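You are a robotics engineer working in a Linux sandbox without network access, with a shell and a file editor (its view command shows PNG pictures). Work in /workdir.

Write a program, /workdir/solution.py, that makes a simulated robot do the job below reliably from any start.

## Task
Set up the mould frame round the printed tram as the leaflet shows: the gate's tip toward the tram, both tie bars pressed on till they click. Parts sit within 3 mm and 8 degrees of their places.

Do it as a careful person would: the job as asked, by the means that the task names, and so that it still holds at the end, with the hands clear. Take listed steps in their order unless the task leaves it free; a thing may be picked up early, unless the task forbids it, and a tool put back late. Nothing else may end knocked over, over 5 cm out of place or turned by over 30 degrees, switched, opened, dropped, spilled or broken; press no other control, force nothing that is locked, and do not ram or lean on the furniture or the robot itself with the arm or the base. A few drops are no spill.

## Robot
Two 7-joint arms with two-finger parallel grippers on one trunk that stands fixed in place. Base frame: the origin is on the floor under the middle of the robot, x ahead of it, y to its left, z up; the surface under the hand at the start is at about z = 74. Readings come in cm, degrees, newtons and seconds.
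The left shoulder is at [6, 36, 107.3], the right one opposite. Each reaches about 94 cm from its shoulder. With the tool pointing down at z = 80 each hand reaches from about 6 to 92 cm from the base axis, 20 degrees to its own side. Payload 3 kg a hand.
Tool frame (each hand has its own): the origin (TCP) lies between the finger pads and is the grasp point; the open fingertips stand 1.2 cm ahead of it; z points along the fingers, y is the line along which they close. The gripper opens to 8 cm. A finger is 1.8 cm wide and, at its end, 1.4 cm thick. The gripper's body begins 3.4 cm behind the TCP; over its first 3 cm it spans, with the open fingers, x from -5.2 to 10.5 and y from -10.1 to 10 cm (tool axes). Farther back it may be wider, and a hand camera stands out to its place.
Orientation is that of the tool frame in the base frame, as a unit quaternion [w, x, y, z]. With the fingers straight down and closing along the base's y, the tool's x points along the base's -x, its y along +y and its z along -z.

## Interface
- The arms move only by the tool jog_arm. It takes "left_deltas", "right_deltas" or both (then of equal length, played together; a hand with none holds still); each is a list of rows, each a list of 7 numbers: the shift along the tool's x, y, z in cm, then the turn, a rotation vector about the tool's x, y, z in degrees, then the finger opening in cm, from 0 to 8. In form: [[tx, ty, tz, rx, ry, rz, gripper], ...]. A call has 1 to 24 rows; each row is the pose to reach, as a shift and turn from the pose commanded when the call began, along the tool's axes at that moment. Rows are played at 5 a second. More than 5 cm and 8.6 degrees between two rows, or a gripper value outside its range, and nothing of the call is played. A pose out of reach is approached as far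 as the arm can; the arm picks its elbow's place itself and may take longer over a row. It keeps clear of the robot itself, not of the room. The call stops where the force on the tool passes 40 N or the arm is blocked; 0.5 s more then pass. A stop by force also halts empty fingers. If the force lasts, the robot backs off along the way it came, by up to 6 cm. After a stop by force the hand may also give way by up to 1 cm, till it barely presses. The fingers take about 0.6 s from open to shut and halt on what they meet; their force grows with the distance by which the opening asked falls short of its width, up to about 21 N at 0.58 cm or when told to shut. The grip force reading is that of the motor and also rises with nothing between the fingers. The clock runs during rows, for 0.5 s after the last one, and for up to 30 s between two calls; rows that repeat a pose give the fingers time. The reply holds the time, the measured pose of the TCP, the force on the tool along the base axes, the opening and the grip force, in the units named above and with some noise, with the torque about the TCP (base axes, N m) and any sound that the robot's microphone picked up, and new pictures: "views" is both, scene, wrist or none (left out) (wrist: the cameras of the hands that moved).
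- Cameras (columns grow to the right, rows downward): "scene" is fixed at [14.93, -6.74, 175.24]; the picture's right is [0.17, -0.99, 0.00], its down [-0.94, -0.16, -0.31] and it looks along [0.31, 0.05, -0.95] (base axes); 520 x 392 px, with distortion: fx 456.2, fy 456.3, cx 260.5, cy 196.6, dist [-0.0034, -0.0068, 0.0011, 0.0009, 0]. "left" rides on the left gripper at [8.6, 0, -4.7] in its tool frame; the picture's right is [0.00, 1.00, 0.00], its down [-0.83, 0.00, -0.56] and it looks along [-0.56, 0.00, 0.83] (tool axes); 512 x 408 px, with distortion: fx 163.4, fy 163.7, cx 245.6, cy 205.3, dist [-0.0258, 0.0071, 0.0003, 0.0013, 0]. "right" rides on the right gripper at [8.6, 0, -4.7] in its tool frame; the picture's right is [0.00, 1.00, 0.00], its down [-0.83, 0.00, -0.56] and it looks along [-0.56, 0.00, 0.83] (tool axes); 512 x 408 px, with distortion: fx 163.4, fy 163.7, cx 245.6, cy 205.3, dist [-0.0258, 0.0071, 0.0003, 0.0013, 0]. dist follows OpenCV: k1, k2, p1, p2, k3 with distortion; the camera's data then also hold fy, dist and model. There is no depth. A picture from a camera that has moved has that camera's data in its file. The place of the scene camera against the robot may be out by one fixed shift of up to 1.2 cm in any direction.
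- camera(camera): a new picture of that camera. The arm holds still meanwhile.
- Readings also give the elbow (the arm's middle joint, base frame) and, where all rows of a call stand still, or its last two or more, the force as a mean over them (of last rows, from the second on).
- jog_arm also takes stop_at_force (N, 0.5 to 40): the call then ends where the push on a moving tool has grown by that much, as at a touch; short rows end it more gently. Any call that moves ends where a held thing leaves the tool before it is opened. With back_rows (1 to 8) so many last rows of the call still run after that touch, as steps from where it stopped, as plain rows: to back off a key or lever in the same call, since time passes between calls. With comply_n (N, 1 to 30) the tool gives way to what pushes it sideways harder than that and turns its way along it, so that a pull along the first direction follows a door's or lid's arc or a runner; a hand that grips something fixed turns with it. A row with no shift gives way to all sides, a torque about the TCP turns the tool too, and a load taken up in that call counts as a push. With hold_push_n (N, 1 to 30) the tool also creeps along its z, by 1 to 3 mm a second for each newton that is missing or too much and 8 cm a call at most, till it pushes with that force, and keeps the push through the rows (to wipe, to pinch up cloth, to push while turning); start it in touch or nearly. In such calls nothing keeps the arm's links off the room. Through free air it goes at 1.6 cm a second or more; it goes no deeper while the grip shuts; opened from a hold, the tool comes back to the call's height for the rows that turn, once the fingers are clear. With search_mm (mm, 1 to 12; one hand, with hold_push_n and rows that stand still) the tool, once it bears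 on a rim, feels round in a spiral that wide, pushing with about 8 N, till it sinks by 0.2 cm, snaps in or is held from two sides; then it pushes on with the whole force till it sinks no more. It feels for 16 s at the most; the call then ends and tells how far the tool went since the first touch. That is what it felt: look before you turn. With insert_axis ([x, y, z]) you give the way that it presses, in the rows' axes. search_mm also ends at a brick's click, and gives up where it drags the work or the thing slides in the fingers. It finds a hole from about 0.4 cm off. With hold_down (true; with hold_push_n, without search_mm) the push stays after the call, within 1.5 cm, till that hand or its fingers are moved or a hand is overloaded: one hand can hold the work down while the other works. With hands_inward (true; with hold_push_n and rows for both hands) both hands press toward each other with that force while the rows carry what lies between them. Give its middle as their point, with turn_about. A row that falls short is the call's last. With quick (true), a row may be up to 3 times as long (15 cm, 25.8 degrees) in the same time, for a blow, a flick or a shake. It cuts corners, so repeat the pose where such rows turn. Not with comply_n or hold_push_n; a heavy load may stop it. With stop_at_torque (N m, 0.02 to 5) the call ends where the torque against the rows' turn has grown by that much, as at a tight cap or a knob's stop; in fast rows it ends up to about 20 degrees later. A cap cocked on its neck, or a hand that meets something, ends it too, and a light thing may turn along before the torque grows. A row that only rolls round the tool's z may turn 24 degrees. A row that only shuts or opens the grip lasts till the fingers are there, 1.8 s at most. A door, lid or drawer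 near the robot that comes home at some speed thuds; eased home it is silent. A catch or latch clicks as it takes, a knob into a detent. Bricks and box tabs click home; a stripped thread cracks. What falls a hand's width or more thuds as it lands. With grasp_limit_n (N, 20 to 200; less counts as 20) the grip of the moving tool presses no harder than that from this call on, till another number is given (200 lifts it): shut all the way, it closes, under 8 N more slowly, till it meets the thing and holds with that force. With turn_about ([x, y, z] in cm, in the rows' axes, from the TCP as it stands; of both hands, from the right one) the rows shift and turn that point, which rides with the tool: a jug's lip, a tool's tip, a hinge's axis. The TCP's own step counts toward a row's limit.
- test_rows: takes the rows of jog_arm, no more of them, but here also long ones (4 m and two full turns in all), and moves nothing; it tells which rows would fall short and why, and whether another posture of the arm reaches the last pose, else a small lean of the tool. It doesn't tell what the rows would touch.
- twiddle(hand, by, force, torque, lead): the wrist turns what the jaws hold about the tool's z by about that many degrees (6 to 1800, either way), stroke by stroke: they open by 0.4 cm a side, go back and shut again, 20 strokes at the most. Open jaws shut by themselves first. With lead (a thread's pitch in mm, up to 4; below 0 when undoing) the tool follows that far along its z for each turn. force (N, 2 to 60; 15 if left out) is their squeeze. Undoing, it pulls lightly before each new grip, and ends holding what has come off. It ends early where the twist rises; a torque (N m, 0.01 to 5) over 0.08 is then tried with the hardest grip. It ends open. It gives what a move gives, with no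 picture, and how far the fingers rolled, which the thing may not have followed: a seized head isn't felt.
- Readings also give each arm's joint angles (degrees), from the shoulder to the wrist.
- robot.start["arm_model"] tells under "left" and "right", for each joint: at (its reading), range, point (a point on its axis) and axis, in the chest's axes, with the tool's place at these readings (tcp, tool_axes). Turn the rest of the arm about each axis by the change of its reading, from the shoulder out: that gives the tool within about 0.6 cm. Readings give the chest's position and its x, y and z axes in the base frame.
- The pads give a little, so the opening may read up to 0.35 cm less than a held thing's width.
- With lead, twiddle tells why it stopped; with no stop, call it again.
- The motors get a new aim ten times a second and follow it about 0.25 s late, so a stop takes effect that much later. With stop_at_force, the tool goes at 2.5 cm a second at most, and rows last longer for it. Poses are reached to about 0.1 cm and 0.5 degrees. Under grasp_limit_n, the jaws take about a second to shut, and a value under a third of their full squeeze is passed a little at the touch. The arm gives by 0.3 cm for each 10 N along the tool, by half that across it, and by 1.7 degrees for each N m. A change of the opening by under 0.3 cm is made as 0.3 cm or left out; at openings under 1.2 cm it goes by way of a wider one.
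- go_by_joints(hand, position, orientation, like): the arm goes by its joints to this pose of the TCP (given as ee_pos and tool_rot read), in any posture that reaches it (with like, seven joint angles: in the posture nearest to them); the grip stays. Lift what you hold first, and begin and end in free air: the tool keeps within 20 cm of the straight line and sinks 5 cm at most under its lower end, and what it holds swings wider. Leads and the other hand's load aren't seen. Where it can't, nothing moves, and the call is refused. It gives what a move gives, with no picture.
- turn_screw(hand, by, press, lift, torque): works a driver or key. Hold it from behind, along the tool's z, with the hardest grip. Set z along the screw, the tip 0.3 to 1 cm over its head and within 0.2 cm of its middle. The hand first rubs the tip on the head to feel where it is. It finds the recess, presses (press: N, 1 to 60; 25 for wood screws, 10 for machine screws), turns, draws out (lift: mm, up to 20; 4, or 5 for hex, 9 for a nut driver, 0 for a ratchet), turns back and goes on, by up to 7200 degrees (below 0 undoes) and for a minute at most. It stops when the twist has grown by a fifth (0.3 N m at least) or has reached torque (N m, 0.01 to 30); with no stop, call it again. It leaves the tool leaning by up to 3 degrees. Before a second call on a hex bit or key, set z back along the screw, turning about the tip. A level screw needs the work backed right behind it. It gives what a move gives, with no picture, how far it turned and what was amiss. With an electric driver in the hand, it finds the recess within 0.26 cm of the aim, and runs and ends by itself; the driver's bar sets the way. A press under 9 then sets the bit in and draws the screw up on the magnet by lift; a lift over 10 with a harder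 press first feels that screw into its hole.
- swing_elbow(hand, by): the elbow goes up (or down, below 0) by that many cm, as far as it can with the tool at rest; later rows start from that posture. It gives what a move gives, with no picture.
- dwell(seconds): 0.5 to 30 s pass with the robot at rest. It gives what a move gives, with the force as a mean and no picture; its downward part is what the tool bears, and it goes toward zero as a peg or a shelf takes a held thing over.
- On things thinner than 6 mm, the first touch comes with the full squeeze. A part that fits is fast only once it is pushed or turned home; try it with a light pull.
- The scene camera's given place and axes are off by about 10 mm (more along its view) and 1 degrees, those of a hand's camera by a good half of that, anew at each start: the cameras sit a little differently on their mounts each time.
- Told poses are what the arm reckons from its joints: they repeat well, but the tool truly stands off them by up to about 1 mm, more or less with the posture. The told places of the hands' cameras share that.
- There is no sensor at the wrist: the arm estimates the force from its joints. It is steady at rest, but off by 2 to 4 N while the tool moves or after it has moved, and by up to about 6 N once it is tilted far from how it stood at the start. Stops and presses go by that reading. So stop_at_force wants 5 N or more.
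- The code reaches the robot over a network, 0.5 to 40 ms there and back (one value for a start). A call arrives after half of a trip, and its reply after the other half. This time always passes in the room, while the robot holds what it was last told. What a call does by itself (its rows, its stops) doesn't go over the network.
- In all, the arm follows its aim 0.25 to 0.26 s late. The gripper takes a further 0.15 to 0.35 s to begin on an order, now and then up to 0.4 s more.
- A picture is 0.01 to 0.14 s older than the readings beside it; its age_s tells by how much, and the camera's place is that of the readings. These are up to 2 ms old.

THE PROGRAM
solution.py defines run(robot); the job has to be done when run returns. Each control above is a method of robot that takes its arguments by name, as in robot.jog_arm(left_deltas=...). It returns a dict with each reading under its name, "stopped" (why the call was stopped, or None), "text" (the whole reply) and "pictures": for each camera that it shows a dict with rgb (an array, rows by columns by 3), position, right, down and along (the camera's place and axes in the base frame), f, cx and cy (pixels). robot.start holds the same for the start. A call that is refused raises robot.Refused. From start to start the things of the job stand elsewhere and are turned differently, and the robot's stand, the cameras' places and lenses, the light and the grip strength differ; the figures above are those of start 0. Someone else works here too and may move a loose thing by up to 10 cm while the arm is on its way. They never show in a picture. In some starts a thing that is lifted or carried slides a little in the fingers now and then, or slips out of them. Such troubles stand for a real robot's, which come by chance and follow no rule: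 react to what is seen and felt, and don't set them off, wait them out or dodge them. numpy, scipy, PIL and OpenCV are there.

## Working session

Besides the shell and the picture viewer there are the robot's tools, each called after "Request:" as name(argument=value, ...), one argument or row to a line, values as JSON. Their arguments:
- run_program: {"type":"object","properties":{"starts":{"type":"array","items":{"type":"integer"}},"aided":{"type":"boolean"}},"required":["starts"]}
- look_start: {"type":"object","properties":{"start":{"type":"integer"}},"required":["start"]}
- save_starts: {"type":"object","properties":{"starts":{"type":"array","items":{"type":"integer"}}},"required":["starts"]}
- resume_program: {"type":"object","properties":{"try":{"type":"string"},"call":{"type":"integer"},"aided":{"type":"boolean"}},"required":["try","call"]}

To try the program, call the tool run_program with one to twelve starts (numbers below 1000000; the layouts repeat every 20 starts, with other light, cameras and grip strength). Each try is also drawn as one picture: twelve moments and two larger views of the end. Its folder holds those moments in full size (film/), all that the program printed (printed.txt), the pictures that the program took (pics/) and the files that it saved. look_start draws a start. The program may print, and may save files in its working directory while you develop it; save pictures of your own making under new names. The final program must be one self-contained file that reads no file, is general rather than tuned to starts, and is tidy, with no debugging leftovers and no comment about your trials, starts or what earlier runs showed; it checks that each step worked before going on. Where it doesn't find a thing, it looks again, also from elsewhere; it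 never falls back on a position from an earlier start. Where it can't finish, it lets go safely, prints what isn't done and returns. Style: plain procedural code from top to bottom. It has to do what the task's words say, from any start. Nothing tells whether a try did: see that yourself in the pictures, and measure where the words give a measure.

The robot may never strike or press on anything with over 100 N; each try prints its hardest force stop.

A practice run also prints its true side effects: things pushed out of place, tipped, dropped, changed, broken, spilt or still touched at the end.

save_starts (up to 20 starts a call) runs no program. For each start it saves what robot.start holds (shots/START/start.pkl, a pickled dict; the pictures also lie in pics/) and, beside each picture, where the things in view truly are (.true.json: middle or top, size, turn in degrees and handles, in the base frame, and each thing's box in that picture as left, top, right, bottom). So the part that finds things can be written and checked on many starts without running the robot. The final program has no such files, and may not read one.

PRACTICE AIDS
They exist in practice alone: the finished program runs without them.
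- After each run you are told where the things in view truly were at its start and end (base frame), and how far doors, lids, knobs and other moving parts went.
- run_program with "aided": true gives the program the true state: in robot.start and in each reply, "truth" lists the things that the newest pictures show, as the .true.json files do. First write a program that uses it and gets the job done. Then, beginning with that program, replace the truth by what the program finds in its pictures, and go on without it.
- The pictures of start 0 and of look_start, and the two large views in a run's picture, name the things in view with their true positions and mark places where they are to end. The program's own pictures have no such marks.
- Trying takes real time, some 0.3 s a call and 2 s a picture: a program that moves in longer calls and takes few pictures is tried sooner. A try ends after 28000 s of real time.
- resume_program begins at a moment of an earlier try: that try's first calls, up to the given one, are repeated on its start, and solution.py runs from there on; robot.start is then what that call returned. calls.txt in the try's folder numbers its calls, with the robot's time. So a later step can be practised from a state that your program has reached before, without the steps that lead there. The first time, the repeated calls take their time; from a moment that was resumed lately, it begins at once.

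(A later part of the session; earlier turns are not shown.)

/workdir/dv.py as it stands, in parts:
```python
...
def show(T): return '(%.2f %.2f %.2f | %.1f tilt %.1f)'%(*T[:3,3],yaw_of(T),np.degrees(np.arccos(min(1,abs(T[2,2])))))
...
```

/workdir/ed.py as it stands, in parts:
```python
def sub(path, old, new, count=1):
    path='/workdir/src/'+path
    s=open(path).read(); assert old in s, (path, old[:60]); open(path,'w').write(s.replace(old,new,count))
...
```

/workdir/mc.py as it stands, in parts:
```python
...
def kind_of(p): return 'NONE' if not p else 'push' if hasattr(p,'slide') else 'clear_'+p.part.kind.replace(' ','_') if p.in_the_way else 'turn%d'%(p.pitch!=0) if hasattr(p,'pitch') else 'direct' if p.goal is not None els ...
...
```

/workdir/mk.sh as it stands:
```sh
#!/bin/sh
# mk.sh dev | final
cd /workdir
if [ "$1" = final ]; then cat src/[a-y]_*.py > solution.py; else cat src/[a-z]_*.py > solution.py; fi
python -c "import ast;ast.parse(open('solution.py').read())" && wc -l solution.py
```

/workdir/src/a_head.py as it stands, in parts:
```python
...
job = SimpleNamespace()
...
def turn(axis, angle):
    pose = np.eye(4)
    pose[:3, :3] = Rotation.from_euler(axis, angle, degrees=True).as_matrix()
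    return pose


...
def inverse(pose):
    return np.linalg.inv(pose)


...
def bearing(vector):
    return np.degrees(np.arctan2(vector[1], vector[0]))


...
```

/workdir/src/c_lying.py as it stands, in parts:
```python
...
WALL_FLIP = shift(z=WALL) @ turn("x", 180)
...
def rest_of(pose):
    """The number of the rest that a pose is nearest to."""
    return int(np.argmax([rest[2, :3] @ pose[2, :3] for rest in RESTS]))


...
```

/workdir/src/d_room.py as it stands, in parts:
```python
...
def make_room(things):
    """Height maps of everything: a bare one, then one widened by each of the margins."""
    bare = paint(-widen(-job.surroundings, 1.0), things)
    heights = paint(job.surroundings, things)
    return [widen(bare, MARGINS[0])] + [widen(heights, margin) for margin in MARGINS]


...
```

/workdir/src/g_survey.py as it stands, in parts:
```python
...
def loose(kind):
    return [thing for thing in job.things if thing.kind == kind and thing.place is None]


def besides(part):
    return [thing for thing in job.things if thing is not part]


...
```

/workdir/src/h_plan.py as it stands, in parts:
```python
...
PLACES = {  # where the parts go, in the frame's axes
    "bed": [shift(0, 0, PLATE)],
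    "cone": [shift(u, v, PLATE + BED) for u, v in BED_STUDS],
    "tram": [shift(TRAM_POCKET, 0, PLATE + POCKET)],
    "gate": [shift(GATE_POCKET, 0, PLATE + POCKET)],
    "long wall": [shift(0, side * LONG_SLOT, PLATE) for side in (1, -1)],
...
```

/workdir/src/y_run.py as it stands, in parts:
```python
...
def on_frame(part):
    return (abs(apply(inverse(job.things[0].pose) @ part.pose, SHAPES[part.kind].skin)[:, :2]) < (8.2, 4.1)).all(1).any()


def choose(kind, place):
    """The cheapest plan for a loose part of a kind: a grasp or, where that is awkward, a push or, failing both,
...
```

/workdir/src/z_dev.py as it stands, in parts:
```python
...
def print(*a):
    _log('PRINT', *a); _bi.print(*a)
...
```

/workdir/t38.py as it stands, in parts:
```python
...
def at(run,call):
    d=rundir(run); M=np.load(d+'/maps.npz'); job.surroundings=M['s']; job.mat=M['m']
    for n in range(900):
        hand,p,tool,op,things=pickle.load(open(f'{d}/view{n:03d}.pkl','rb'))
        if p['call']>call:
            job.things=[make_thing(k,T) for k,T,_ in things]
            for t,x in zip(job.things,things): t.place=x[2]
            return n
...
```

```bash
cd /workdir && cat src/c_lying.py; cat ed.py dw.sh ev.py
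```

```text
# ---------------------------------------------------------------- finding a part that may lie any way up

RESTS = [np.eye(4), turn("x", 90), turn("x", -90), turn("x", 180), turn("y", 90), turn("y", -90)]
LOOK_ALIKE = {  # moves of a part about its centre that hardly change its outline
    "bed": [turn("z", 180), *(shift(z=-0.58) @ turn(axis, 180) for axis in "xy")],
    "cone": RESTS[1:], "tram": RESTS[1:4], "gate": RESTS[1:4], "tie bar": RESTS[1:4],
    "long wall": [shift(1.2), shift(-1.2)], "short wall": [shift(1.2), shift(-1.2), turn("y", 90)],
}
WALL_FLIP = shift(z=WALL) @ turn("x", 180)
MARKS = {  # dark spots on a part, each with a plain spot near it and the way that both face
    "tram": [[(x, 0, 2.11), (x + 0.7, 0, 2.11), (0, 0, 1)] for x in (-1.4, 0, 1.4)]
    + [[(x, y, 1.28), (x, y, 0.6), (0, y, 0)] for x in (-1.8, -0.9, 0, 0.9, 1.8) for y in (-1, 1)],
    "tie bar": [[(x, 0, 0), (0.65 * x, 0, 0), (0, 0, -1)] for x in (-LONG_SLOT, LONG_SLOT)],
}


def rest_of(pose):
    """The number of the rest that a pose is nearest to."""
    return int(np.argmax([rest[2, :3] @ pose[2, :3] for rest in RESTS]))


def centre(thing):
    return apply(thing.pose, SHAPES[thing.kind].middle)


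def levelled(thing, most=180, rest=None):
    """The pose of a thing without its slant from a rest, if that is no more than so many degrees."""
    up = thing.pose[:3, :3] @ RESTS[rest_of(thing.pose) if rest is None else rest][2, :3]
    slant = Rotation.align_vectors([0, 0, 1], up)[0].as_rotvec(degrees=True)
    if np.linalg.norm(slant) > most:
        return thing.pose
    return from_row([*centre(thing), *slant]) @ shift(*-centre(thing)) @ thing.pose


def resting(thing):
    return levelled(thing, 2.5)


def heights_of(thing):
    """How high the corners of a thing are over the table."""
    return apply(thing.pose, SHAPES[thing.kind].corners)[:, 2] - TABLE


def colour_cloud(kind, views, others, middle, extent):
    """A grid of points over the table, and how surely all the views that show each see a part's colour there."""
    cell = np.clip(SHAPES[kind].radius / 9, 0.2, 0.3)
    steps = np.arange(-extent, extent, cell)
    heights = np.arange(TABLE, TABLE + 8 + 1.5 * SHAPES[kind].radius, cell)
    grid = np.stack(np.meshgrid(middle[0] + steps, middle[1] + steps, heights, indexing="ij"), -1)
    plane = grid.reshape(len(steps), -1, 3)
    shown, colours = [], []
    for view in views:
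        area, pixels = view.area.copy(), project(view, plane)
        for thing in others:
            if COLOURS[thing.kind] == COLOURS[kind]:
                area[ndimage.binary_dilation(silhouette(view, SHAPES[thing.kind].solids, thing.pose), iterations=2)] = 0
        shown.append(sample(area, pixels, cv2.INTER_NEAREST) > 0)
        colours.append(sample(colour_map(view, "lying wall" if "wall" in kind else kind), pixels))
    likely = (np.multiply(shown, colours) > 0.1).sum(0) >= 2
    for view, open_to_view in zip(views, shown):
        open_to_view[likely] &= ~hidden(plane[likely], camera_pose(view)[:3, 3], others)
    sure = np.where(shown, colours, 1).min(0) * likely * (np.sum(shown, 0) >= 2)
    return grid, sure.reshape(grid.shape[:3])


def cloud_rays(points, views, random):
    """The origins and directions of some rays, spread evenly over the pictures, that pass through points."""
    eyes, targets = [], []
    for view in views:
        _, spread = np.unique((project(view, points) / 2).round(), axis=0, return_index=True)
        targets += list(random.permutation(points[spread])[:60])
        eyes += [camera_pose(view)[:3, 3]] * (len(targets) - len(eyes))
    return np.array(eyes), unit(np.subtract(targets, eyes))


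def cloud_poses(kind, views, others, middle, extent, count):
    """Poses at which a part best fills its colour cloud and accounts for it, found by letting random guesses climb."""
    grid, sure = colour_cloud(kind, views, others, middle, extent)
    if sure.sum() < 12:
        return []
    shape, random = SHAPES[kind], np.random.default_rng(0)
    skin = random.choice(shape.skin, 120) - shape.middle
    half = (shape.high - shape.low) / 2
    inner, halo = skin * (1 - 0.15 / half), skin + 0.7 * unit(skin * (abs(skin) / half) ** 4 / half ** 2)
    corners = box(*np.c_[-half, half].ravel())
    eyes, rays = cloud_rays(grid[sure > sure.max() / 2], views, random)

    def merit(places, turns):
        def seen(points):
            points = places[:, None] + points @ axes.transpose(0, 2, 1)
            return ndimage.map_coordinates(sure, ((points - grid[0, 0, 0]) / (grid[0, 0, 1, 2] - TABLE)).T, order=1).mean(0)
        axes = turns.as_matrix()
        start, way = (places[:, None] - eyes) @ axes, rays @ axes + 1e-9
        middle_at, through = start / way, (half + 0.1) / abs(way)
        hit = (middle_at - through).max(2) < (middle_at + through).min(2)
        near = (start ** 2).sum(2) - (start * way).sum(2) ** 2 < (shape.radius + 1) ** 2
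        return seen(inner) - 0.4 * seen(halo) + 0.6 * ((hit.sum(1) + 1) / (near.sum(1) + 2) - 1)

    places = random.choice(grid.reshape(-1, 3), 3000, p=sure.ravel() / sure.sum())
    turns = Rotation.from_euler("z", random.uniform(0, 7, (3000, 1)))
    turns *= Rotation.from_matrix(random.choice(RESTS, 3000)[:, :3, :3])
    scores = merit(places, turns)
    for step in np.geomspace(1, 0.1, 60):
        keep = np.argsort(-scores)[:max(int(0.93 * len(scores)), 150)]
        places, turns, scores = places[keep], turns[keep], scores[keep]
        new_places = places + random.normal(0, 0.15 * step * shape.radius, places.shape)
        new_turns = Rotation.from_rotvec(random.normal(0, 0.3 * step, places.shape)) * turns
        new_scores = merit(new_places, new_turns)
        better = new_scores > scores
        places[better], turns[better], scores[better] = new_places[better], new_turns[better], new_scores[better]
    poses, taken = [], []
    for best in np.argsort(-scores):
        pose = from_row([*places[best], *turns[best].as_rotvec(degrees=True)])
        outline = apply(pose, corners)
        if scores[best] > 0 and all(np.linalg.norm(outline[:, None] - other, axis=2).min(1).max() > 1 for other in taken):
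            poses.append(pose @ shift(*-shape.middle))
            taken.append(outline)
    return poses[:count]


def mark_match(thing, views):
    """Above zero where the marks of a part show where they should, below zero where they do not."""
    darkness = []
    for view, (mark, plain, normal) in itertools.product(views, MARKS.get(thing.kind, ())):
        points = apply(thing.pose, np.array([mark, plain], float))
        pixels = project(view, points)[None]
        facing = unit(camera_pose(view)[:3, 3] - points[0]) @ thing.pose[:3, :3] @ normal
        if facing > 0.45 and sample(view.area, pixels, cv2.INTER_NEAREST).all():
            darkness.append(1 - np.divide(*sample(view.image, pixels)[0].mean(1) + 1))
    return np.clip(np.mean(darkness) - 0.1, -0.2, 0.2) if darkness else 0.0


def poised(thing, heights):
    """Whether a part touches what is under it on all sides of its centre."""
    points = apply(thing.pose, SHAPES[thing.kind].skin)
    touching = points[points[:, 2] < TABLE + heights[map_cells(points)] + 0.25] - centre(thing)
    return len(touching) > 0 and (touching @ lathe(0, 0, (1, 0)).T).max(0).min() > -0.3


def sunk(thing, others):
    """How deep a part would reach into the table, the base or the parts on it."""
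    points = apply(thing.pose, SHAPES[thing.kind].skin)
    depths = [TABLE - points[:, 2].min()]
    for other in others:
        if other.kind != "block" and apart(other.pose, thing.pose) < 20:
            local = apply(inverse(other.pose), points)
            depths += [-(local @ faces[:, :3].T + faces[:, 3]).max(1).min() for faces in SHAPES[other.kind].planes]
    return max(depths)


def free_fit(kind, pose, views, others, heights):
    """Fits a part from a rough pose, both as it is and lying level on what is under it. Returns the better."""
    results = []
    for free in (1, 0):
        thing = make_thing(kind, pose @ turn("z", bearing(pose[2]) * (kind == "cone")))
        if not free:
            thing.pose = levelled(thing)
            points = apply(thing.pose, SHAPES[kind].skin)
            thing.pose = shift(z=TABLE + np.median(heights[map_cells(points)]) - points[:, 2].min()) @ thing.pose
        for scale, reaches in ((1, (5, 4, 3)), (0.3, (2, 1.5))):
            spread = scale * np.array([1, 1, 0.1 + free, 10 * free, 10 * free, 10])
            thing.pose, support = fit(thing, views, others, spread, reaches, shift(*centre(thing)))
        likelihood = 0.03 * (not free) + 0.15 * poised(thing, heights) - 0.2 - max(sunk(thing, others) - 0.25, 0)
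        if thing.pose[2, 2] > 0.4:  # the bed's pockets add edges that are less clear than its outline
            likelihood += {"bed": 0.16, "gate": 0}.get(kind, 0.04)
        merit = support + mark_match(thing, views) + likelihood
        thing.score = merit * np.sqrt(max(colour_match(thing, views, others), 0))
        results.append(thing)
    return max(results, key=lambda thing: thing.score)


def find_lying(guess, views, others):
    """The best match, with a score, for a part that close views should show near a pose, whichever way it lies."""
    kind, shape = guess.kind, SHAPES[guess.kind]
    heights = widen(paint(job.surroundings, others), 0.3)
    poses = [guess.pose, *cloud_poses(kind, views, others, centre(guess), shape.radius + 4, 6)]
    poses += [others[0].pose @ place for place in PLACES[kind] if apart(others[0].pose @ place, guess.pose) < 12]
    twins, found = [thing for thing in others if thing.kind == kind], []
    for _ in range(3):
        found += [free_fit(kind, pose, views, others, heights) for pose in poses]
        best = max(found, key=lambda thing: thing.score - any(overlap(thing, twin) for twin in twins))
        poses = [best.pose @ shift(*shape.middle) @ step @ shift(*-shape.middle) for step in [np.eye(4), *LOOK_ALIKE[kind]]]
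    if "wall" in kind and best.pose[2, 2] < 0:
        best.pose = best.pose @ WALL_FLIP
    return best


def corner_cut(view, wall, x, z):
    """How much of the corner at (x, z) is missing from a wall, or None if the view does not show it well."""
    outline = ConvexHull(project(view, apply(wall.pose, SHAPES[wall.kind].corners))).equations
    disc = np.array([(a, 0, b) for a, b in itertools.product(np.linspace(-0.25, 0.25, 40), repeat=2) if np.hypot(a, b) < 0.25])
    inward = -0.7 * np.sign([x, 0, z - 1])
    spots = [x, 0, z] + inward * np.array([(0, 0, 0), (1, 0, 0), (0, 0, 1), (1, 0, 1), (-1, 0, -1)])
    pixels = project(view, apply(wall.pose, spots[:, None] + disc))
    blue = sample(view.image[..., 2] - view.image[..., 0], pixels, cv2.INTER_CUBIC)
    inside, outside = np.median(blue[3:], axis=1)
    lack = ((pixels @ outline[:, :2].T + outline[:, 2]).max(-1) < 0).mean(1) - (blue > (inside + outside) / 2).mean(1)
    clear = sample(view.area, pixels, cv2.INTER_NEAREST).all() and inside > outside + 25 and abs(lack).max() < 0.3
    return lack[0] - lack[1:3].mean() if clear else None


def right_way_up(wall, views, others):
    """The pose of a wall, flipped if need be: the corners of its foot are cut, those of its top are sharp."""
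    doubts = []
    for view in views:
        seen = make_thing(wall.kind, fit(wall, [view], others, (0.2, 0.2, 0.1, 0.5, 0.5, 1), (4, 3, 2, 1.5))[0])
        cuts = {0: [], WALL: []}
        for x, z in itertools.product(SHAPES[wall.kind].corners[[0, -1], 0], cuts):
            in_sight = not hidden(apply(seen.pose, np.array([[x, 0, z]])), camera_pose(view)[:3, 3], others)[0]
            if in_sight and (cut := corner_cut(view, seen, x, z)) is not None:
                cuts[z].append(cut)
        doubts += [top - foot for foot, top in itertools.product(*cuts.values())]
    return wall.pose @ WALL_FLIP if doubts and np.median(doubts) > 0.05 * wall.pose[2, 2] else wall.pose


def sub(path, old, new, count=1):
    path='/workdir/src/'+path
    s=open(path).read(); assert old in s, (path, old[:60]); open(path,'w').write(s.replace(old,new,count))
def between(path, a, b, new):
    path='/workdir/src/'+path
    s=open(path).read(); i=s.index(a); j=s.index(b,i) if b else len(s); open(path,'w').write(s[:i]+new+s[j:])
#!/bin/sh
cd /workdir; ./mk.sh dev; cat hooks/drop.py >> solution.py; echo "$1" >> solution.py
"""events of runs"""
import sys,glob,re,pickle,numpy as np
for d in sorted(sum([glob.glob('/workdir/runs/%s*'%a) for a in sys.argv[1:]],[])):
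    L=open(d+'/log.txt').read().split('\n'); out=[]; kind=''
    for l in L:
        n=l.split(' ')[0]
        m=re.search(r'CHOOSE (\w+)',l)
        if m:
            kind=m.group(1)
            if 'RELAY' in l: out.append(n+' relay '+kind)
            if 'TURN' in l: out.append(n+' turn '+kind+' '+l.split('TURN ')[1].split(' ')[0])
            if 'PUSH' in l: out.append(n+' push '+kind)
        if 'PRINT' in l and 'set up' not in l: out.append(n+' '+l.split('PRINT ')[1])
        if 'search=' in l: out.append(n+' search '+kind+('' if 'it sank' in l else '!'))
        if '40 N' in l: out.append(n+' FORCE')
        if 'SLID' in l: out.append(n+' slid '+kind)
        if 'IN_PLACE' in l and 'False' in l: out.append(n+' notseen '+kind)
        if ' DROP ' in l: out.append(n+' DROP')
        if 'thud' in l: out.append(n+' thud')
    _,TR=pickle.load(open(d+'/fits.pkl','rb')); cz=''
    for n in sorted(TR,reverse=True):
        c=[t['centre'][2] for t in TR[n] if t.get('name')=='locating cone']
        if len(c)==3: cz='cones@v%d/%d %s'%(n,max(TR),c); break
    if TR:
        last={}
        for n in sorted(TR):
            for name in {t['name'] for t in TR[n]}: last[name]=[t for t in TR[n] if t['name']==name]
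        cz+=''.join(' TILT %s %s'%(k,t['tilt']) for k,ts in last.items() for t in ts if t.get('tilt',0)>5)
    print(d.split('/')[-1],'DONE' if any('set up' in l for l in L) else 'FAILED',cz,'; '.join(out))
```

```bash
cd /workdir && python - <<'E'
from ed import *
sub('c_lying.py','''        best.pose = best.pose @ WALL_FLIP
    return best
''','''        best.pose = best.pose @ WALL_FLIP
    if kind == "cone" and rest_of(best.pose) == 0:  # any turn fits; that of the base lines the grasps up with the frame
        best.pose = best.pose @ turn("z", bearing((inverse(best.pose) @ others[0].pose)[:3, 0]))
    return best
''')
E
cat > t48.py <<'E'
from mc import *
at('032_start29',226); part=[t for t in loose('cone') if on_frame(t)][0]; room=make_room(besides(part))
part.pose=part.pose @ turn("z", bearing((inverse(part.pose) @ job.things[0].pose)[:3, 0]))
print(show(part.pose))
p=choose('cone',PLACES['cone'][1]); print(kind_of(p), p and (p.cost, show(p.start), p.hand))
E
./mk.sh dev; python t48.py; cat t45.py; (python t45.py "range(0,10)" > a.txt & python t45.py "range(10,20)" > b.txt; wait; cat a.txt b.txt)
```

```text
2021 solution.py
(49.06 2.63 75.20 | -90.1 tilt 0.0)
direct (np.float64(7.743881913328991), '(48.36 2.63 76.95 | -0.1 tilt 30.0)', 'left')
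from mc import *
for lay in eval(sys.argv[1]):
    if lay not in RUN: continue
    at(*RUN[lay]); out=[]
    for kind,place in STEPS:
        t=time.time(); p=choose(kind,place)
        if kind_of(p)!='direct' or p.cost>4: out.append('%s %s %.1f %.0fs'%(kind,kind_of(p),p.cost if p else 99,time.time()-t))
        p.part.pose=job.things[0].pose@place; p.part.place=place
    print(lay,out,flush=True)
0 ['gate relay 3.2 0s', 'tie bar direct 4.5 0s']
1 []
2 ['bed direct 6.7 1s', 'tie bar direct 5.3 0s']
3 ['gate relay 6.2 0s', 'tie bar push 10.7 28s']
4 ['tie bar direct 5.3 2s', 'tie bar push 4.1 32s']
5 ['tie bar relay 7.8 27s']
6 ['gate relay 4.9 0s', 'tie bar relay 5.4 2s', 'tie bar push 7.0 36s']
7 ['bed relay 3.8 0s', 'tram relay 5.7 0s']
8 ['long wall direct 5.1 0s']
9 ['bed relay 2.5 0s', 'tie bar relay 5.9 0s']
10 ['tie bar direct 6.2 1s']
11 ['bed direct 6.7 1s', 'tram relay 3.9 0s']
12 ['bed relay 4.2 0s', 'tie bar relay 7.1 26s']
13 ['tie bar relay 4.7 0s']
14 ['gate relay 6.8 0s']
15 ['cone direct 4.7 1s', 'tram relay 3.5 0s', 'tie bar push 7.2 49s']
16 []
18 ['gate relay 2.5 0s', 'tie bar push 4.6 20s']
19 []
```

Request:
run_program(
  starts=[103,104,105,106,112,114,115,118],
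  aided=true,
)

```text
start 103: the program ran to its end; ended at 1022 s after 594 calls; force stops 0; side effects: none; picture: runs/034_start103/film.png
truly, at the start (base frame, cm): parting bed middle [66.5, -17.7, 75.1], turned 33.0 degrees; printed tram middle [53.0, -16.1, 75.1], turned -103.0 degrees; pouring gate middle [64.2, -1.6, 75.2], turned -34.0 degrees; locating cone middle [48.5, -3.6, 74.8], turned 154.0 degrees; locating cone middle [70.0, 1.8, 74.8], turned 106.0 degrees; locating cone middle [47.0, -0.1, 74.8], turned 128.0 degrees; long mould wall middle [55.2, 23.1, 77.3], turned -67.0 degrees; long mould wall middle [51.0, 21.3, 77.3], turned -67.0 degrees; short mould wall middle [46.7, 19.5, 77.3], turned -67.0 degrees; short mould wall middle [42.5, 17.6, 77.3], turned -67.0 degrees; tie bar middle [73.7, 11.6, 74.6], turned 175.0 degrees; tie bar middle [43.9, 6.9, 74.6], turned -65.0 degrees; slotted block middle [48.9, 20.4, 74.9], turned -67.0 degrees; dust filter middle [56.8, -35.5, 75.0], turned 90.0 degrees; green lead middle [48.6, 44.0, 74.3]; green plug middle [60.2, 40.7, 74.7], turned -90.0 degrees
truly, at the end (base frame, cm): parting bed middle [57.8, 0.0, 76.3], turned -90.0 degrees; printed tram middle [57.7, 0.6, 77.4], turned -90.0 degrees; pouring gate middle [57.7, -4.1, 77.2], turned -90.0 degrees; locating cone middle [59.6, 4.7, 77.6], turned 154.0 degrees; locating cone middle [59.6, -2.8, 77.6], turned 148.0 degrees; locating cone middle [56.0, 4.7, 77.6], turned 122.0 degrees; long mould wall middle [54.7, 0.0, 77.7], turned -90.0 degrees; long mould wall middle [60.9, 0.0, 77.7], turned -90.0 degrees; short mould wall middle [57.8, 7.3, 77.7], turned 0.0 degrees; short mould wall middle [57.8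, -7.2, 77.7], turned 180.0 degrees; tie bar middle [57.8, 7.3, 81.1], turned 90.0 degrees; tie bar middle [57.8, -7.2, 81.1], turned -90.0 degrees; yellow lead middle [48.6, 59.0, 74.3]; red lead middle [48.5, 74.0, 74.3]; green lead middle [48.6, 44.0, 74.3]; filter fan middle [49.8, -42.0, 75.0], turned -78.0 degrees
bed: it slipped out of the fingers
cone: the fingers did not shut on it
The mould frame is set up.

start 104: the program ran to its end; ended at 640 s after 413 calls; force stops 0; side effects: none; picture: runs/034_start104/film.png
truly, at the start (base frame, cm): parting bed middle [56.4, -10.7, 75.1], turned 90.0 degrees; printed tram middle [36.5, -22.2, 75.1], turned -129.0 degrees; pouring gate middle [36.9, -9.9, 74.9], turned 22.0 degrees; locating cone middle [32.2, -9.4, 74.8], turned 92.0 degrees; locating cone middle [39.9, -28.0, 74.8], turned 131.0 degrees; locating cone middle [54.7, -0.1, 74.8], turned 109.0 degrees; long mould wall middle [49.2, 29.5, 77.3], turned -59.0 degrees; long mould wall middle [45.3, 27.1, 77.3], turned -59.0 degrees; short mould wall middle [41.4, 24.8, 77.3], turned -59.0 degrees; short mould wall middle [37.4, 22.4, 77.3], turned -59.0 degrees; tie bar middle [61.4, 33.2, 74.6], turned -14.0 degrees; tie bar middle [38.4, -0.1, 74.6], turned 13.0 degrees; slotted block middle [43.3, 26.0, 74.9], turned -59.0 degrees; dust filter middle [46.8, -30.5, 75.0], turned 90.0 degrees; filter housing middle [56.8, -36.5, 76.0], turned -95.0 degrees; green plug middle [50.2, 45.7, 74.7], turned -90.0 degrees
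truly, at the end (base frame, cm): parting bed middle [47.8, 5.0, 76.3], turned -90.0 degrees; printed tram middle [47.8, 5.6, 77.4], turned -91.0 degrees; pouring gate middle [47.7, 0.9, 77.2], turned -90.0 degrees; locating cone middle [49.6, 9.6, 77.6], turned 116.0 degrees; locating cone middle [49.7, 2.2, 77.6], turned 15.0 degrees; long mould wall middle [44.7, 5.0, 77.7], turned -90.0 degrees; long mould wall middle [50.9, 5.0, 77.7], turned -90.0 degrees; short mould wall middle [47.8, -2.2, 77.7], turned 0.0 degrees; short mould wall middle [47.8, 12.2, 77.7], turned -180.0 degrees; tie bar middle [47.8, -2.2, 81.1], turned 90.0 degrees; tie bar middle [47.8, 12.2, 81.1], turned 90.0 degrees; filter chassis middle [46.8, -52.0, 75.0], turned -90.0 degrees; filter fan middle [39.8, -37.0, 75.0], turned -78.0 degrees
cone: it is not between the fingers
The mould frame is set up.

start 105: the program ran to its end; ended at 580 s after 401 calls; force stops 0; side effects: none; picture: runs/034_start105/film.png
truly, at the start (base frame, cm): parting bed middle [55.2, -15.8, 75.1], turned -76.0 degrees; printed tram middle [35.3, -28.1, 75.1], turned 42.0 degrees; pouring gate middle [38.7, 5.8, 74.9], turned 137.0 degrees; locating cone middle [35.5, -22.5, 74.8], turned -78.0 degrees; locating cone middle [34.1, -17.9, 74.8], turned -119.0 degrees; locating cone middle [41.0, -7.6, 74.8], turned 15.0 degrees; long mould wall middle [54.1, 26.0, 77.3], turned -101.0 degrees; long mould wall middle [49.5, 26.8, 77.3], turned -101.0 degrees; short mould wall middle [45.0, 27.7, 77.3], turned -101.0 degrees; short mould wall middle [40.5, 28.6, 77.3], turned -101.0 degrees; tie bar middle [39.2, 14.1, 74.6], turned 29.0 degrees; tie bar middle [62.5,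 33.8, 74.6], turned -109.0 degrees; mould leaflet middle [82.1, 2.7, 87.3], turned -83.0 degrees; dust filter middle [51.8, -30.5, 75.0], turned 90.0 degrees; slotted block middle [47.3, 27.3, 74.9], turned -101.0 degrees; filter housing middle [61.8, -36.5, 76.0], turned -95.0 degrees
truly, at the end (base frame, cm): parting bed middle [52.8, 5.0, 76.3], turned -90.0 degrees; printed tram middle [52.8, 5.6, 77.4], turned 90.0 degrees; pouring gate middle [52.7, 1.0, 77.2], turned -90.0 degrees; locating cone middle [54.6, 2.2, 77.6], turned -51.0 degrees; locating cone middle [54.5, 9.7, 77.6], turned -17.0 degrees; long mould wall middle [49.6, 5.0, 77.7], turned -90.0 degrees; long mould wall middle [55.9, 5.0, 77.7], turned -90.0 degrees; short mould wall middle [52.8, -2.2, 77.7], turned 0.0 degrees; short mould wall middle [52.8, 12.2, 77.7], turned 0.0 degrees; tie bar middle [52.8, -2.2, 81.1], turned 90.0 degrees; tie bar middle [52.8, 12.3, 81.1], turned -90.0 degrees; yellow lead middle [43.5, 64.0, 74.3]; green lead middle [43.6, 49.0, 74.3]; filter chassis middle [51.8, -52.0, 75.0], turned -90.0 degrees; red lead middle [43.5, 79.0, 74.3]; yellow plug middle [55.1, 60.7, 74.7], turned -90.0 degrees
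The mould frame is set up.

start 106: the program ran to its end; ended at 853 s after 522 calls; force stops 0; side effects: none; picture: runs/034_start106/film.png
truly, at the start (base frame, cm): parting bed middle [58.2, -23.6, 75.1], turned 175.0 degrees; printed tram middle [39.5, -12.7, 75.1], turned -22.0 degrees; pouring gate middle [39.0, 6.2, 74.9], turned 101.0 degrees; locating cone middle [45.4, -18.3, 74.8], turned 117.0 degrees; locating cone middle [33.2, -3.6, 74.8], turned -6.0 degrees; locating cone middle [55.7, 8.2, 74.8], turned 122.0 degrees; long mould wall middle [55.6, 18.0, 77.3], turned -121.0 degrees; long mould wall middle [51.6, 20.3, 77.3], turned -121.0 degrees; short mould wall middle [47.7, 22.7, 77.3], turned -121.0 degrees; short mould wall middle [43.7, 25.0, 77.3], turned -121.0 degrees; tie bar middle [59.5, -4.2, 74.6], turned -2.0 degrees; tie bar middle [63.9, 10.1, 74.6], turned -171.0 degrees; slotted block middle [49.6, 21.5, 74.9], turned -121.0 degrees; green plug middle [50.2, 40.7, 74.7], turned -90.0 degrees; dust filter middle [46.8, -35.5, 75.0], turned 90.0 degrees; green lead middle [38.6, 44.0, 74.3]
truly, at the end (base frame, cm): parting bed middle [47.8, 0.0, 76.3], turned -90.0 degrees; printed tram middle [47.8, 0.6, 77.4], turned -90.0 degrees; pouring gate middle [47.8, -4.1, 77.2], turned -89.0 degrees; locating cone middle [46.0, 4.7, 77.6], turned 133.0 degrees; locating cone middle [49.6, 4.7, 77.6], turned -66.0 degrees; locating cone middle [49.7, -2.8, 77.6], turned 47.0 degrees; long mould wall middle [50.9, 0.0, 77.7], turned -90.0 degrees; long mould wall middle [44.7, 0.1, 77.7], turned -90.0 degrees; short mould wall middle [47.8, 7.2, 77.7], turned 0.0 degrees; short mould wall middle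 [47.8, -7.2, 77.7], turned 0.0 degrees; tie bar middle [47.8, -7.2, 81.1], turned -90.0 degrees; tie bar middle [47.8, 7.2, 81.1], turned -90.0 degrees; yellow lead middle [38.6, 59.0, 74.3]; filter chassis middle [46.8, -57.0, 75.0], turned -90.0 degrees; red lead middle [38.5, 74.0, 74.3]; green lead middle [38.6, 44.0, 74.3]
bed: the fingers did not shut on it
The mould frame is set up.

start 112: the program ran to its end; ended at 785 s after 487 calls; force stops 1, the hardest at 40 N; side effects: none; picture: runs/034_start112/film.png
truly, at the start (base frame, cm): parting bed middle [59.8, -2.5, 75.1], turned -66.0 degrees; printed tram middle [36.4, 0.8, 75.1], turned 167.0 degrees; pouring gate middle [37.6, -19.4, 74.9], turned 22.0 degrees; locating cone middle [38.4, 11.3, 74.8], turned 81.0 degrees; locating cone middle [60.8, -20.3, 74.8], turned 159.0 degrees; locating cone middle [47.9, -23.2, 74.8], turned -125.0 degrees; long mould wall middle [47.3, 26.0, 77.3], turned -78.0 degrees; long mould wall middle [42.8, 25.0, 77.3], turned -78.0 degrees; short mould wall middle [38.3, 24.0, 77.3], turned -78.0 degrees; short mould wall middle [33.8, 23.0, 77.3], turned -78.0 degrees; tie bar middle [63.1, 30.8, 74.6], turned 94.0 degrees; tie bar middle [39.1, -8.2, 74.6], turned 106.0 degrees; mould leaflet middle [77.1, 5.0, 87.3], turned -90.0 degrees; green plug middle [50.2, 45.7, 74.7], turned -90.0 degrees; green plug middle [50.2, 52.3, 74.7], turned -90.0 degrees; green lead middle [38.6, 49.0, 74.3]
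truly, at the end (base frame, cm): parting bed middle [47.8, 5.0, 76.3], turned -90.0 degrees; printed tram middle [47.8, 5.6, 77.4], turned 90.0 degrees; pouring gate middle [47.8, 0.9, 77.2], turned -89.0 degrees; locating cone middle [49.7, 2.2, 77.6], turned -58.0 degrees; locating cone middle [49.6, 9.6, 77.6], turned -138.0 degrees; long mould wall middle [44.6, 5.0, 77.7], turned -90.0 degrees; long mould wall middle [50.9, 5.0, 77.7], turned -90.0 degrees; short mould wall middle [47.8, 12.2, 77.7], turned 0.0 degrees; short mould wall middle [47.8, -2.3, 77.7], turned 0.0 degrees; tie bar middle [47.8, 12.2, 81.1], turned 90.0 degrees; tie bar middle [47.8, -2.2, 81.1], turned 90.0 degrees; filter chassis middle [46.8, -52.0, 75.0], turned -90.0 degrees; filter fan middle [39.8, -37.0, 75.0], turned -78.0 degrees
bed: the hand met something on its way down
The mould frame is set up.

start 114: the program ran to its end; ended at 601 s after 402 calls; force stops 0; side effects: none; picture: runs/034_start114/film.png
truly, at the start (base frame, cm): parting bed middle [56.0, -11.1, 75.1], turned 90.0 degrees; printed tram middle [34.4, 8.9, 75.1], turned -24.0 degrees; pouring gate middle [45.9, 3.7, 74.9], turned -119.0 degrees; locating cone middle [43.3, -4.3, 74.8], turned 162.0 degrees; locating cone middle [66.0, 0.4, 74.8], turned 131.0 degrees; locating cone middle [37.1, -2.6, 74.8], turned -55.0 degrees; long mould wall middle [54.1, 34.7, 77.3], turned -61.0 degrees; long mould wall middle [50.1, 32.5, 77.3], turned -61.0 degrees; short mould wall middle [46.0, 30.3, 77.3], turned -61.0 degrees; short mould wall middle [42.0, 28.1, 77.3], turned -61.0 degrees; tie bar middle [41.2, 15.1, 74.6], turned 18.0 degrees; tie bar middle [61.6, 29.4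, 74.6], turned -18.0 degrees; slotted block middle [48.0, 31.4, 74.9], turned -61.0 degrees; green plug middle [55.2, 50.7, 74.7], turned -90.0 degrees; green lead middle [43.5, 54.0, 74.3]; green plug middle [55.2, 57.3, 74.7], turned -90.0 degrees
truly, at the end (base frame, cm): parting bed middle [52.8, 10.0, 76.3], turned -90.0 degrees; printed tram middle [52.8, 10.6, 77.4], turned -90.0 degrees; locating cone middle [54.6, 7.3, 77.6], turned 99.0 degrees; locating cone middle [54.5, 14.7, 77.6], turned 82.0 degrees; long mould wall middle [49.7, 10.0, 77.7], turned -90.0 degrees; long mould wall middle [55.9, 10.0, 77.7], turned -90.0 degrees; short mould wall middle [52.8, 17.3, 77.7], turned 0.0 degrees; short mould wall middle [52.8, 2.8, 77.7], turned 0.0 degrees; tie bar middle [52.8, 17.3, 81.1], turned 90.0 degrees; tie bar middle [52.8, 2.8, 81.1], turned 90.0 degrees; green lead middle [43.5, 54.0, 74.3]; yellow lead middle [43.5, 69.0, 74.3]; green plug middle [55.2, 57.3, 74.7], turned -90.0 degrees; filter chassis middle [51.8, -47.0, 75.0], turned -90.0 degrees; yellow plug middle [55.1, 65.7, 74.7], turned -90.0 degrees; green plug middle [55.2, 50.7, 74.7], turned -90.0 degrees
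The mould frame is set up.

start 115: the program ran to its end; ended at 760 s after 460 calls; force stops 0; side effects: none; picture: runs/034_start115/film.png
truly, at the start (base frame, cm): parting bed middle [52.4, -24.8, 75.1], turned 94.0 degrees; printed tram middle [48.6, 1.8, 75.1], turned -133.0 degrees; pouring gate middle [47.3, -4.5, 74.9], turned -26.0 degrees; locating cone middle [59.6, 15.8, 74.8], turned 22.0 degrees; locating cone middle [51.8, -9.3, 74.8], turned 158.0 degrees; locating cone middle [41.9, -19.5, 74.8], turned 87.0 degrees; long mould wall middle [66.0, 25.2, 77.3], turned -89.0 degrees; long mould wall middle [61.4, 25.1, 77.3], turned -89.0 degrees; short mould wall middle [56.8, 25.1, 77.3], turned -89.0 degrees; short mould wall middle [52.2, 25.0, 77.3], turned -89.0 degrees; tie bar middle [66.9, -4.4, 74.6], turned -3.0 degrees; tie bar middle [47.6, 15.2, 74.6], turned 8.0 degrees; green plug middle [60.2, 40.7, 74.7], turned -90.0 degrees; green lead middle [48.6, 44.0, 74.3]; green plug middle [60.2, 47.3, 74.7], turned -90.0 degrees; slotted block middle [59.1, 25.1, 74.9], turned -89.0 degrees
truly, at the end (base frame, cm): parting bed middle [57.8, 0.0, 76.3], turned -90.0 degrees; printed tram middle [57.8, 0.5, 77.4], turned -90.0 degrees; pouring gate middle [57.8, -4.1, 77.2], turned -90.0 degrees; locating cone middle [59.6, 4.7, 77.6], turned 41.0 degrees; locating cone middle [59.7, -2.9, 77.6], turned 98.0 degrees; long mould wall middle [54.7, 0.0, 77.7], turned -90.0 degrees; long mould wall middle [60.9, 0.0, 77.7], turned -90.0 degrees; short mould wall middle [57.8, 7.2, 77.7], turned 0.0 degrees; short mould wall middle [57.8, -7.2, 77.7], turned 0.0 degrees; tie bar middle [57.8, 7.2, 81.1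], turned -90.0 degrees; tie bar middle [57.8, -7.2, 81.1], turned 90.0 degrees; yellow lead middle [48.6, 59.0, 74.3]; green lead middle [48.6, 44.0, 74.3]; filter fan middle [49.8, -42.0, 75.0], turned -78.0 degrees; filter chassis middle [56.8, -57.0, 75.0], turned -90.0 degrees
The mould frame is set up.

start 118: the program ran to its end; ended at 670 s after 431 calls; force stops 0; side effects: none; picture: runs/034_start118/film.png
truly, at the start (base frame, cm): parting bed middle [66.5, -14.8, 75.1], turned -93.0 degrees; printed tram middle [49.4, -21.6, 75.1], turned -141.0 degrees; pouring gate middle [58.9, -27.6, 74.9], turned 52.0 degrees; locating cone middle [43.7, 0.3, 74.8], turned 91.0 degrees; locating cone middle [51.8, 12.4, 74.8], turned 64.0 degrees; locating cone middle [49.6, 1.3, 74.8], turned -176.0 degrees; long mould wall middle [69.4, 20.9, 77.3], turned -125.0 degrees; long mould wall middle [65.6, 23.6, 77.3], turned -125.0 degrees; short mould wall middle [61.8, 26.2, 77.3], turned -125.0 degrees; short mould wall middle [58.1, 28.8, 77.3], turned -125.0 degrees; tie bar middle [43.1, 10.7, 74.6], turned -37.0 degrees; tie bar middle [65.4, 8.5, 74.6], turned -153.0 degrees; dust filter middle [56.8, -35.5, 75.0], turned 90.0 degrees; slotted block middle [63.7, 24.9, 74.9], turned -125.0 degrees; filter housing middle [66.8, -41.5, 76.0], turned -95.0 degrees; green lead middle [48.6, 44.0, 74.3]
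truly, at the end (base frame, cm): parting bed middle [57.8, 0.0, 76.3], turned -90.0 degrees; printed tram middle [57.8, 0.6, 77.4], turned -90.0 degrees; pouring gate middle [57.8, -4.0, 77.2], turned -90.0 degrees; locating cone middle [59.7, -2.8, 77.6], turned 4.0 degrees; locating cone middle [59.6, 4.7, 77.6], turned -127.0 degrees; long mould wall middle [60.9, 0.0, 77.7], turned -90.0 degrees; long mould wall middle [54.7, 0.0, 77.7], turned 90.0 degrees; short mould wall middle [57.8, 7.2, 77.7], turned -180.0 degrees; short mould wall middle [57.8, -7.2, 77.7], turned -180.0 degrees; tie bar middle [57.8, -7.2, 81.1], turned 90.0 degrees; tie bar middle [57.8, 7.2, 81.1], turned -90.0 degrees; filter fan middle [49.8, -42.0, 75.0], turned -78.0 degrees; filter chassis middle [56.8, -57.0, 75.0], turned -90.0 degrees
The mould frame is set up.
```

```bash
cd /workdir; python ev.py 034; grep -n "40 N\|met something" -B6 -A3 runs/034_start112/log.txt | cut -c1-260 | head -60
```

```text
034_start103 DONE cones@v151/151 [77.6, 77.6, 77.6] TILT green plug 90 #69 bed: it slipped out of the fingers; #93 turn bed -90; #136 turn bed 90; #182 search bed!; #219 cone: the fingers did not shut on it; #307 relay gate; #358 search gate; #498 search tie; #506 push tie; #532 relay tie
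034_start104 DONE cones@v102/102 [77.6, 77.6, 77.6] TILT yellow plug 90 TILT green plug 90 #94 cone: it is not between the fingers; #219 search gate; #360 push tie
034_start105 DONE cones@v94/94 [77.6, 77.6, 77.6] TILT green plug 90 #340 relay tie
034_start106 DONE cones@v129/129 [77.6, 77.6, 77.6] TILT green plug 90 #67 bed: the fingers did not shut on it; #205 relay gate; #267 search gate; #348 search short; #373 search short; #378 relay tie; #434 push tie; #459 relay tie; #510 search tie
034_start112 DONE cones@v120/120 [77.6, 77.6, 77.6] TILT yellow plug 90 TILT green plug 90 #54 relay bed; #95 FORCE; #95 bed: the hand met something on its way down; #114 relay bed; #282 search gate; #363 search short; #388 search short; #423 relay tie
034_start114 DONE cones@v94/94 [77.6, 77.6, 77.6] TILT green plug 90 #104 search cone; #129 search cone; #177 relay gate
034_start115 DONE cones@v110/111 [77.6, 77.6, 77.6] TILT green plug 90 #76 search bed; #106 search cone; #154 search cone; #157 relay tram; #363 search tie; #371 push tie; #397 relay tie; #449 search tie
034_start118 DONE cones@v102/102 [77.6, 77.6, 77.6] TILT green plug 90 #183 relay gate; #345 search short; #375 push tie
57-#86 fill<run UNTANGLE l [-45. -36.   2. 149.   1.  68. -44.] 
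58-#90 fill<run UNTANGLE r [ 11. -26.   0. 140.   0.  65.  11.] 
59-#93 refit<come_down fit28 bed v33 (53.27 -15.29 73.97|-112.1 t0.0) d [ 0.02 -0.05  0.01 -0.   -0.03 -0.08] s0.86
60-#93 refit<come_down fit29 bed v33 (53.27 -15.29 73.97|-112.1 t0.1) d [ 0.   -0.    0.   -0.05 -0.04  0.  ] s0.86
61-#93 come_down<grip REFIT bed 0.86 
62-#93 come_down<grip FIND bed (53.27 -15.29 73.97|-112.1 t0.1)0.86 
63:#95 creep<lower jog r stop_a=8 (53.29 -15.30 76.84|-112.0 t0.3) miss [ 0.02 -0.01  1.42] F [-0.5 -0.1 -1.1] w7.09 the force on the tool passed its limit at 40 N (the readings are from after the stop); the commanded pose is n 
64:#95 fill<run PRINT bed: the hand met something on its way down
65-#95 look_again<fill UNTANGLE r [ 20.  29.   3. 132.  -4.  19. -41.] 
66-#102 refit<look_again fit30 gate v36 (38.49 -19.05 74.01|21.5 t0.1) d [ 0.01 -0.02 -0.02 -0.05 -0.01 -0.09] s0.86
67-#102 refit<look_again fit31 gate v36 (38.49 -19.05 74.00|21.7 t0.1) d [-0.    0.   -0.01 -0.04 -0.02  0.13] s0.88
```

```bash
cd /workdir && for s in 103 104 106; do echo == $s; grep -n "PRINT" -B9 runs/034_start$s/log.txt | grep -v "set up" | cut -c1-230 | head -24; done
```

```text
== 103
28-#62 refit<come_down fit17 bed v24 (66.46 -17.73 74.01|33.1 t0.2) d [ 0.    0.    0.01  0.03  0.02 -0.  ] s0.86
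29-#62 come_down<grip REFIT bed 0.86 
30-#62 come_down<grip FIND bed (66.61 -17.63 74.10|33.1 t0.6)0.72 
31-#64 creep<lower jog r stop_a=8 (65.17 -18.56 75.49|33.0 t0.2) miss [-0.03 -0.01  0.03] F [ 1.  -0.1  1.2] w7.11  
32-#65 refit<grip fit18 bed v25 (66.47 -17.75 74.04|33.1 t0.1) d [ 0.01 -0.02  0.02 -0.08 -0.08  0.02] s0.81
33-#65 refit<grip fit19 bed v25 (66.47 -17.75 74.04|33.1 t0.0) d [ 0.   -0.   -0.    0.01 -0.03  0.  ] s0.84
34-#65 grip<pick REFIT bed 0.78 
35-#66 set_opening<grip jog r  (65.18 -18.56 75.49|33.0 t0.2) miss [-0.02 -0.01  0.03] F [1.3 0.5 3.6] w5.68  
36-#67 creep<pick jog r stop_a=18 (65.20 -18.56 78.42|33.0 t0.1) miss [-0.   -0.01 -0.04] F [ 0.1  0.1 -2.2] w5.68  
37:#69 fill<run PRINT bed: it slipped out of the fingers
--
158-#214 refit<come_down fit66 cone v65 (48.40 -3.53 73.93|3.9 t0.1) d [-0.    0.01 -0.    0.03  0.02  0.  ] s1.00
159-#214 come_down<grip REFIT cone 1.00 
160-#214 come_down<grip FIND cone (48.42 -3.56 73.99|0.3 t0.0)1.00 
161-#216 creep<lower jog r stop_a=8 (48.42 -3.57 75.53|-70.9 t0.1) miss [ 0.02 -0.04  0.05] F [ 0.5 -0.3  2.4] w2.75  
162-#217 refit<grip fit67 cone v66 (48.40 -3.53 73.92|3.9 t0.0) d [ 0.    0.   -0.01  0.02  0.    0.  ] s0.61
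163-#217 refit<grip fit68 cone v66 (48.40 -3.52 73.92|3.9 t0.0) d [-0.    0.01 -0.    0.04  0.01  0.  ] s0.61
164-#217 grip<pick REFIT cone 0.16 
165-#218 set_opening<grip jog r  (48.43 -3.58 75.53|-71.4 t0.2) miss [ 0.03 -0.05  0.05] F [ 0.6 -0.3  2.5] w0.00  
166-#219 set_opening<grip jog r  (48.43 -3.58 75.53|-71.4 t0.2) miss [ 0.03 -0.05  0.05] F [ 0.6 -0.3  2.6] w2.79  
167:#219 fill<run PRINT cone: the fingers did not shut on it
--
491-#578 creep<line_up jog r stop_a=8 (57.75 7.22 83.04|180.0 t0.1) miss [ 0.   -0.01 -0.02] F [0.3 0.5 0. ] w1.70  
492-#579 line_up<put_in HAND fit191 tie bar v151 H0 0.84 [-0.    0.01  0.09] H1 0.83 [-0.   -0.01 -0.01] 
== 104
67-#88 fill<run UNTANGLE r [ 10. -26.   1. 141.   1.  65.  11.] 
68-#91 refit<come_down fit42 cone v29 (39.88 -27.95 73.99|-11.2 t0.1) d [ 0.08  0.06 -0.01  0.02 -0.02  0.  ] s1.00
69-#91 refit<come_down fit43 cone v29 (39.88 -27.95 73.98|-11.2 t0.1) d [ 0.    0.   -0.01  0.03 -0.05  0.  ] s1.00
70-#91 come_down<grip REFIT cone 1.00 
71-#91 come_down<grip FIND cone (39.88 -27.94 73.97|-0.6 t0.1)1.00 
72-#93 creep<lower jog r stop_a=8 (39.82 -27.99 75.32|-116.2 t0.3) miss [-0.06 -0.04 -0.01] F [ 1.1 -0.3  1.2] w2.79  
73-#94 refit<grip fit44 cone v30 (39.89 -27.94 73.97|-11.2 t0.1) d [ 0.01  0.01 -0.01  0.01 -0.02  0.  ] s0.52
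74-#94 refit<grip fit45 cone v30 (39.89 -27.93 73.96|-11.2 t0.2) d [ 0.    0.   -0.01  0.03 -0.05  0.  ] s0.52
75-#94 grip<pick REFIT cone 0.12 
76:#94 fill<run PRINT cone: it is not between the fingers
--
383-#399 line_up<put_in HAND fit169 tie bar v101 H0 0.73 [-0.02  0.03  0.01] H1 0.69 [0.01 0.11 0.01] 
384-#399 seen_place<line_up fit170 base v101 (47.92 5.00 74.06|-90.0 t0.1) d [ 0.06 -0.02  0.06  0.06 -0.1   0.03] s0.84
385-#401 creep<line_up jog l stop_a=8 (47.82 12.22 82.97|179.9 t0.6) miss [-0.01  0.02 -0.06] F [-0.5 -1.3 -0.2] w1.73  
386-#402 line_up<put_in HAND fit171 tie bar v102 H0 0.68 [0.01 0.02 0.04] H1 0.69 [ 0.   -0.01 -0.01] 
387-#402 seen_place<line_up fit172 base v102 (47.88 5.01 74.02|-90.1 t0.1) d [ 0.02 -0.01  0.02  0.05 -0.1  -0.05] s0.85
388-#404 creep<line_up jog l stop_a=8 (47.82 12.21 82.98|179.9 t0.6) miss [ 0.01  0.03 -0.01] F [-0.5 -1.3 -0.2] w1.73  
389-#405 creep<seat jog l stop_a=8 (47.78 12.19 81.88|179.9 t1.0) miss [-0.03  0.01  0.26] F [ 0.2 -0.1  1.7] w1.73 TOUCH 
390-#406 set_opening<release jog l  (47.78 12.19 81.88|179.9 t1.0) miss [0. 0. 0.] F [ 1.5 -0.5 -0.5] w2.53  
391-#409 creep<press_home jog l stop_a=8 (47.92 12.27 82.97|180.0 t0.3) miss [0.04 0.03 0.19] F [ 2.6 -1.7  1.3] w0.00 TOUCH ['heard: snap']
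== 106
52-#62 refit<come_down fit41 bed v24 (58.22 -23.57 74.02|175.2 t0.1) d [-0.    0.    0.   -0.05 -0.    0.  ] s0.91
53-#62 come_down<grip REFIT bed 0.91 
54-#62 come_down<grip FIND bed (58.22 -23.57 74.02|175.2 t0.1)0.90 
55-#64 creep<lower jog r stop_a=8 (58.25 -23.61 75.46|175.1 t0.2) miss [ 0.03 -0.04 -0.01] F [ 0.7 -1.1  1.1] w7.09  
56-#65 refit<grip fit42 bed v25 (58.22 -23.58 74.02|175.2 t0.1) d [-0.   -0.    0.01 -0.04  0.02 -0.02] s0.50
57-#65 refit<grip fit43 bed v25 (58.22 -23.57 74.02|175.2 t0.1) d [ 0.    0.   -0.   -0.04 -0.01  0.01] s0.51
58-#65 grip<pick REFIT bed 0.13 
59-#66 set_opening<grip jog r  (58.25 -23.61 75.47|175.2 t0.2) miss [ 0.03 -0.04  0.  ] F [ 0.9 -1.1  1.2] w0.00  
60-#67 set_opening<grip jog r  (58.25 -23.61 75.47|175.2 t0.2) miss [ 0.03 -0.04  0.  ] F [ 0.8 -1.2  1.2] w7.09  
61:#67 fill<run PRINT bed: the fingers did not shut on it
--
452-#506 line_up<put_in HAND fit193 tie bar v129 H0 0.77 [-0.   -0.01  0.05] H1 0.83 [-0.    0.04 -0.  ] 
453-#506 seen_place<line_up fit194 base v129 (47.87 0.03 73.98|-90.0 t0.0) d [ 0.01 -0.02 -0.02  0.01 -0.   -0.03] s0.81
454-#508 creep<line_up jog r stop_a=8 (47.89 7.22 82.99|0.2 t0.5) miss [-0.01  0.   -0.04] F [ 1.6 -0.5  0.8] w1.73  
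455-#509 creep<seat jog r stop_a=8 (47.87 7.22 82.33|0.2 t0.4) miss [-0.03  0.    0.67] F [1.5 0.5 1.2] w1.76 TOUCH 
456-#510 bear_down<seat jog r hold_p=10 search=2.5 (47.82 7.23 81.87|-0.0 t0.4) miss [-0.05  0.01 -0.46] F [1.3 1.  2.5] w1.73 it sank and bears again, or is held from two sides; the commanded pose is now the measured one ['the ri
457-#511 set_opening<release jog r  (47.81 7.24 81.87|-0.0 t0.4) miss [-0.01  0.01  0.  ] F [1.7 1.4 1. ] w2.56  
458-#514 creep<press_home jog r stop_a=8 (47.86 7.32 83.07|-0.0 t0.3) miss [-0.01  0.06  0.34] F [ 0.  -1.   1.5] w0.00 TOUCH 
459-#515 bear_down<press_home jog r hold_p=25 (47.89 7.34 82.95|-0.0 t0.2) miss [ 0.03  0.02 -0.12] F [-5.  -8.3 25.1] w0.00  ['heard: snap']
460-#516 bear_down<press_home jog r  (47.89 7.34 82.96|-0.0 t0.2) miss [0.   0.   0.01] F [-1.5 -3.4  8.5] w0.00  
```

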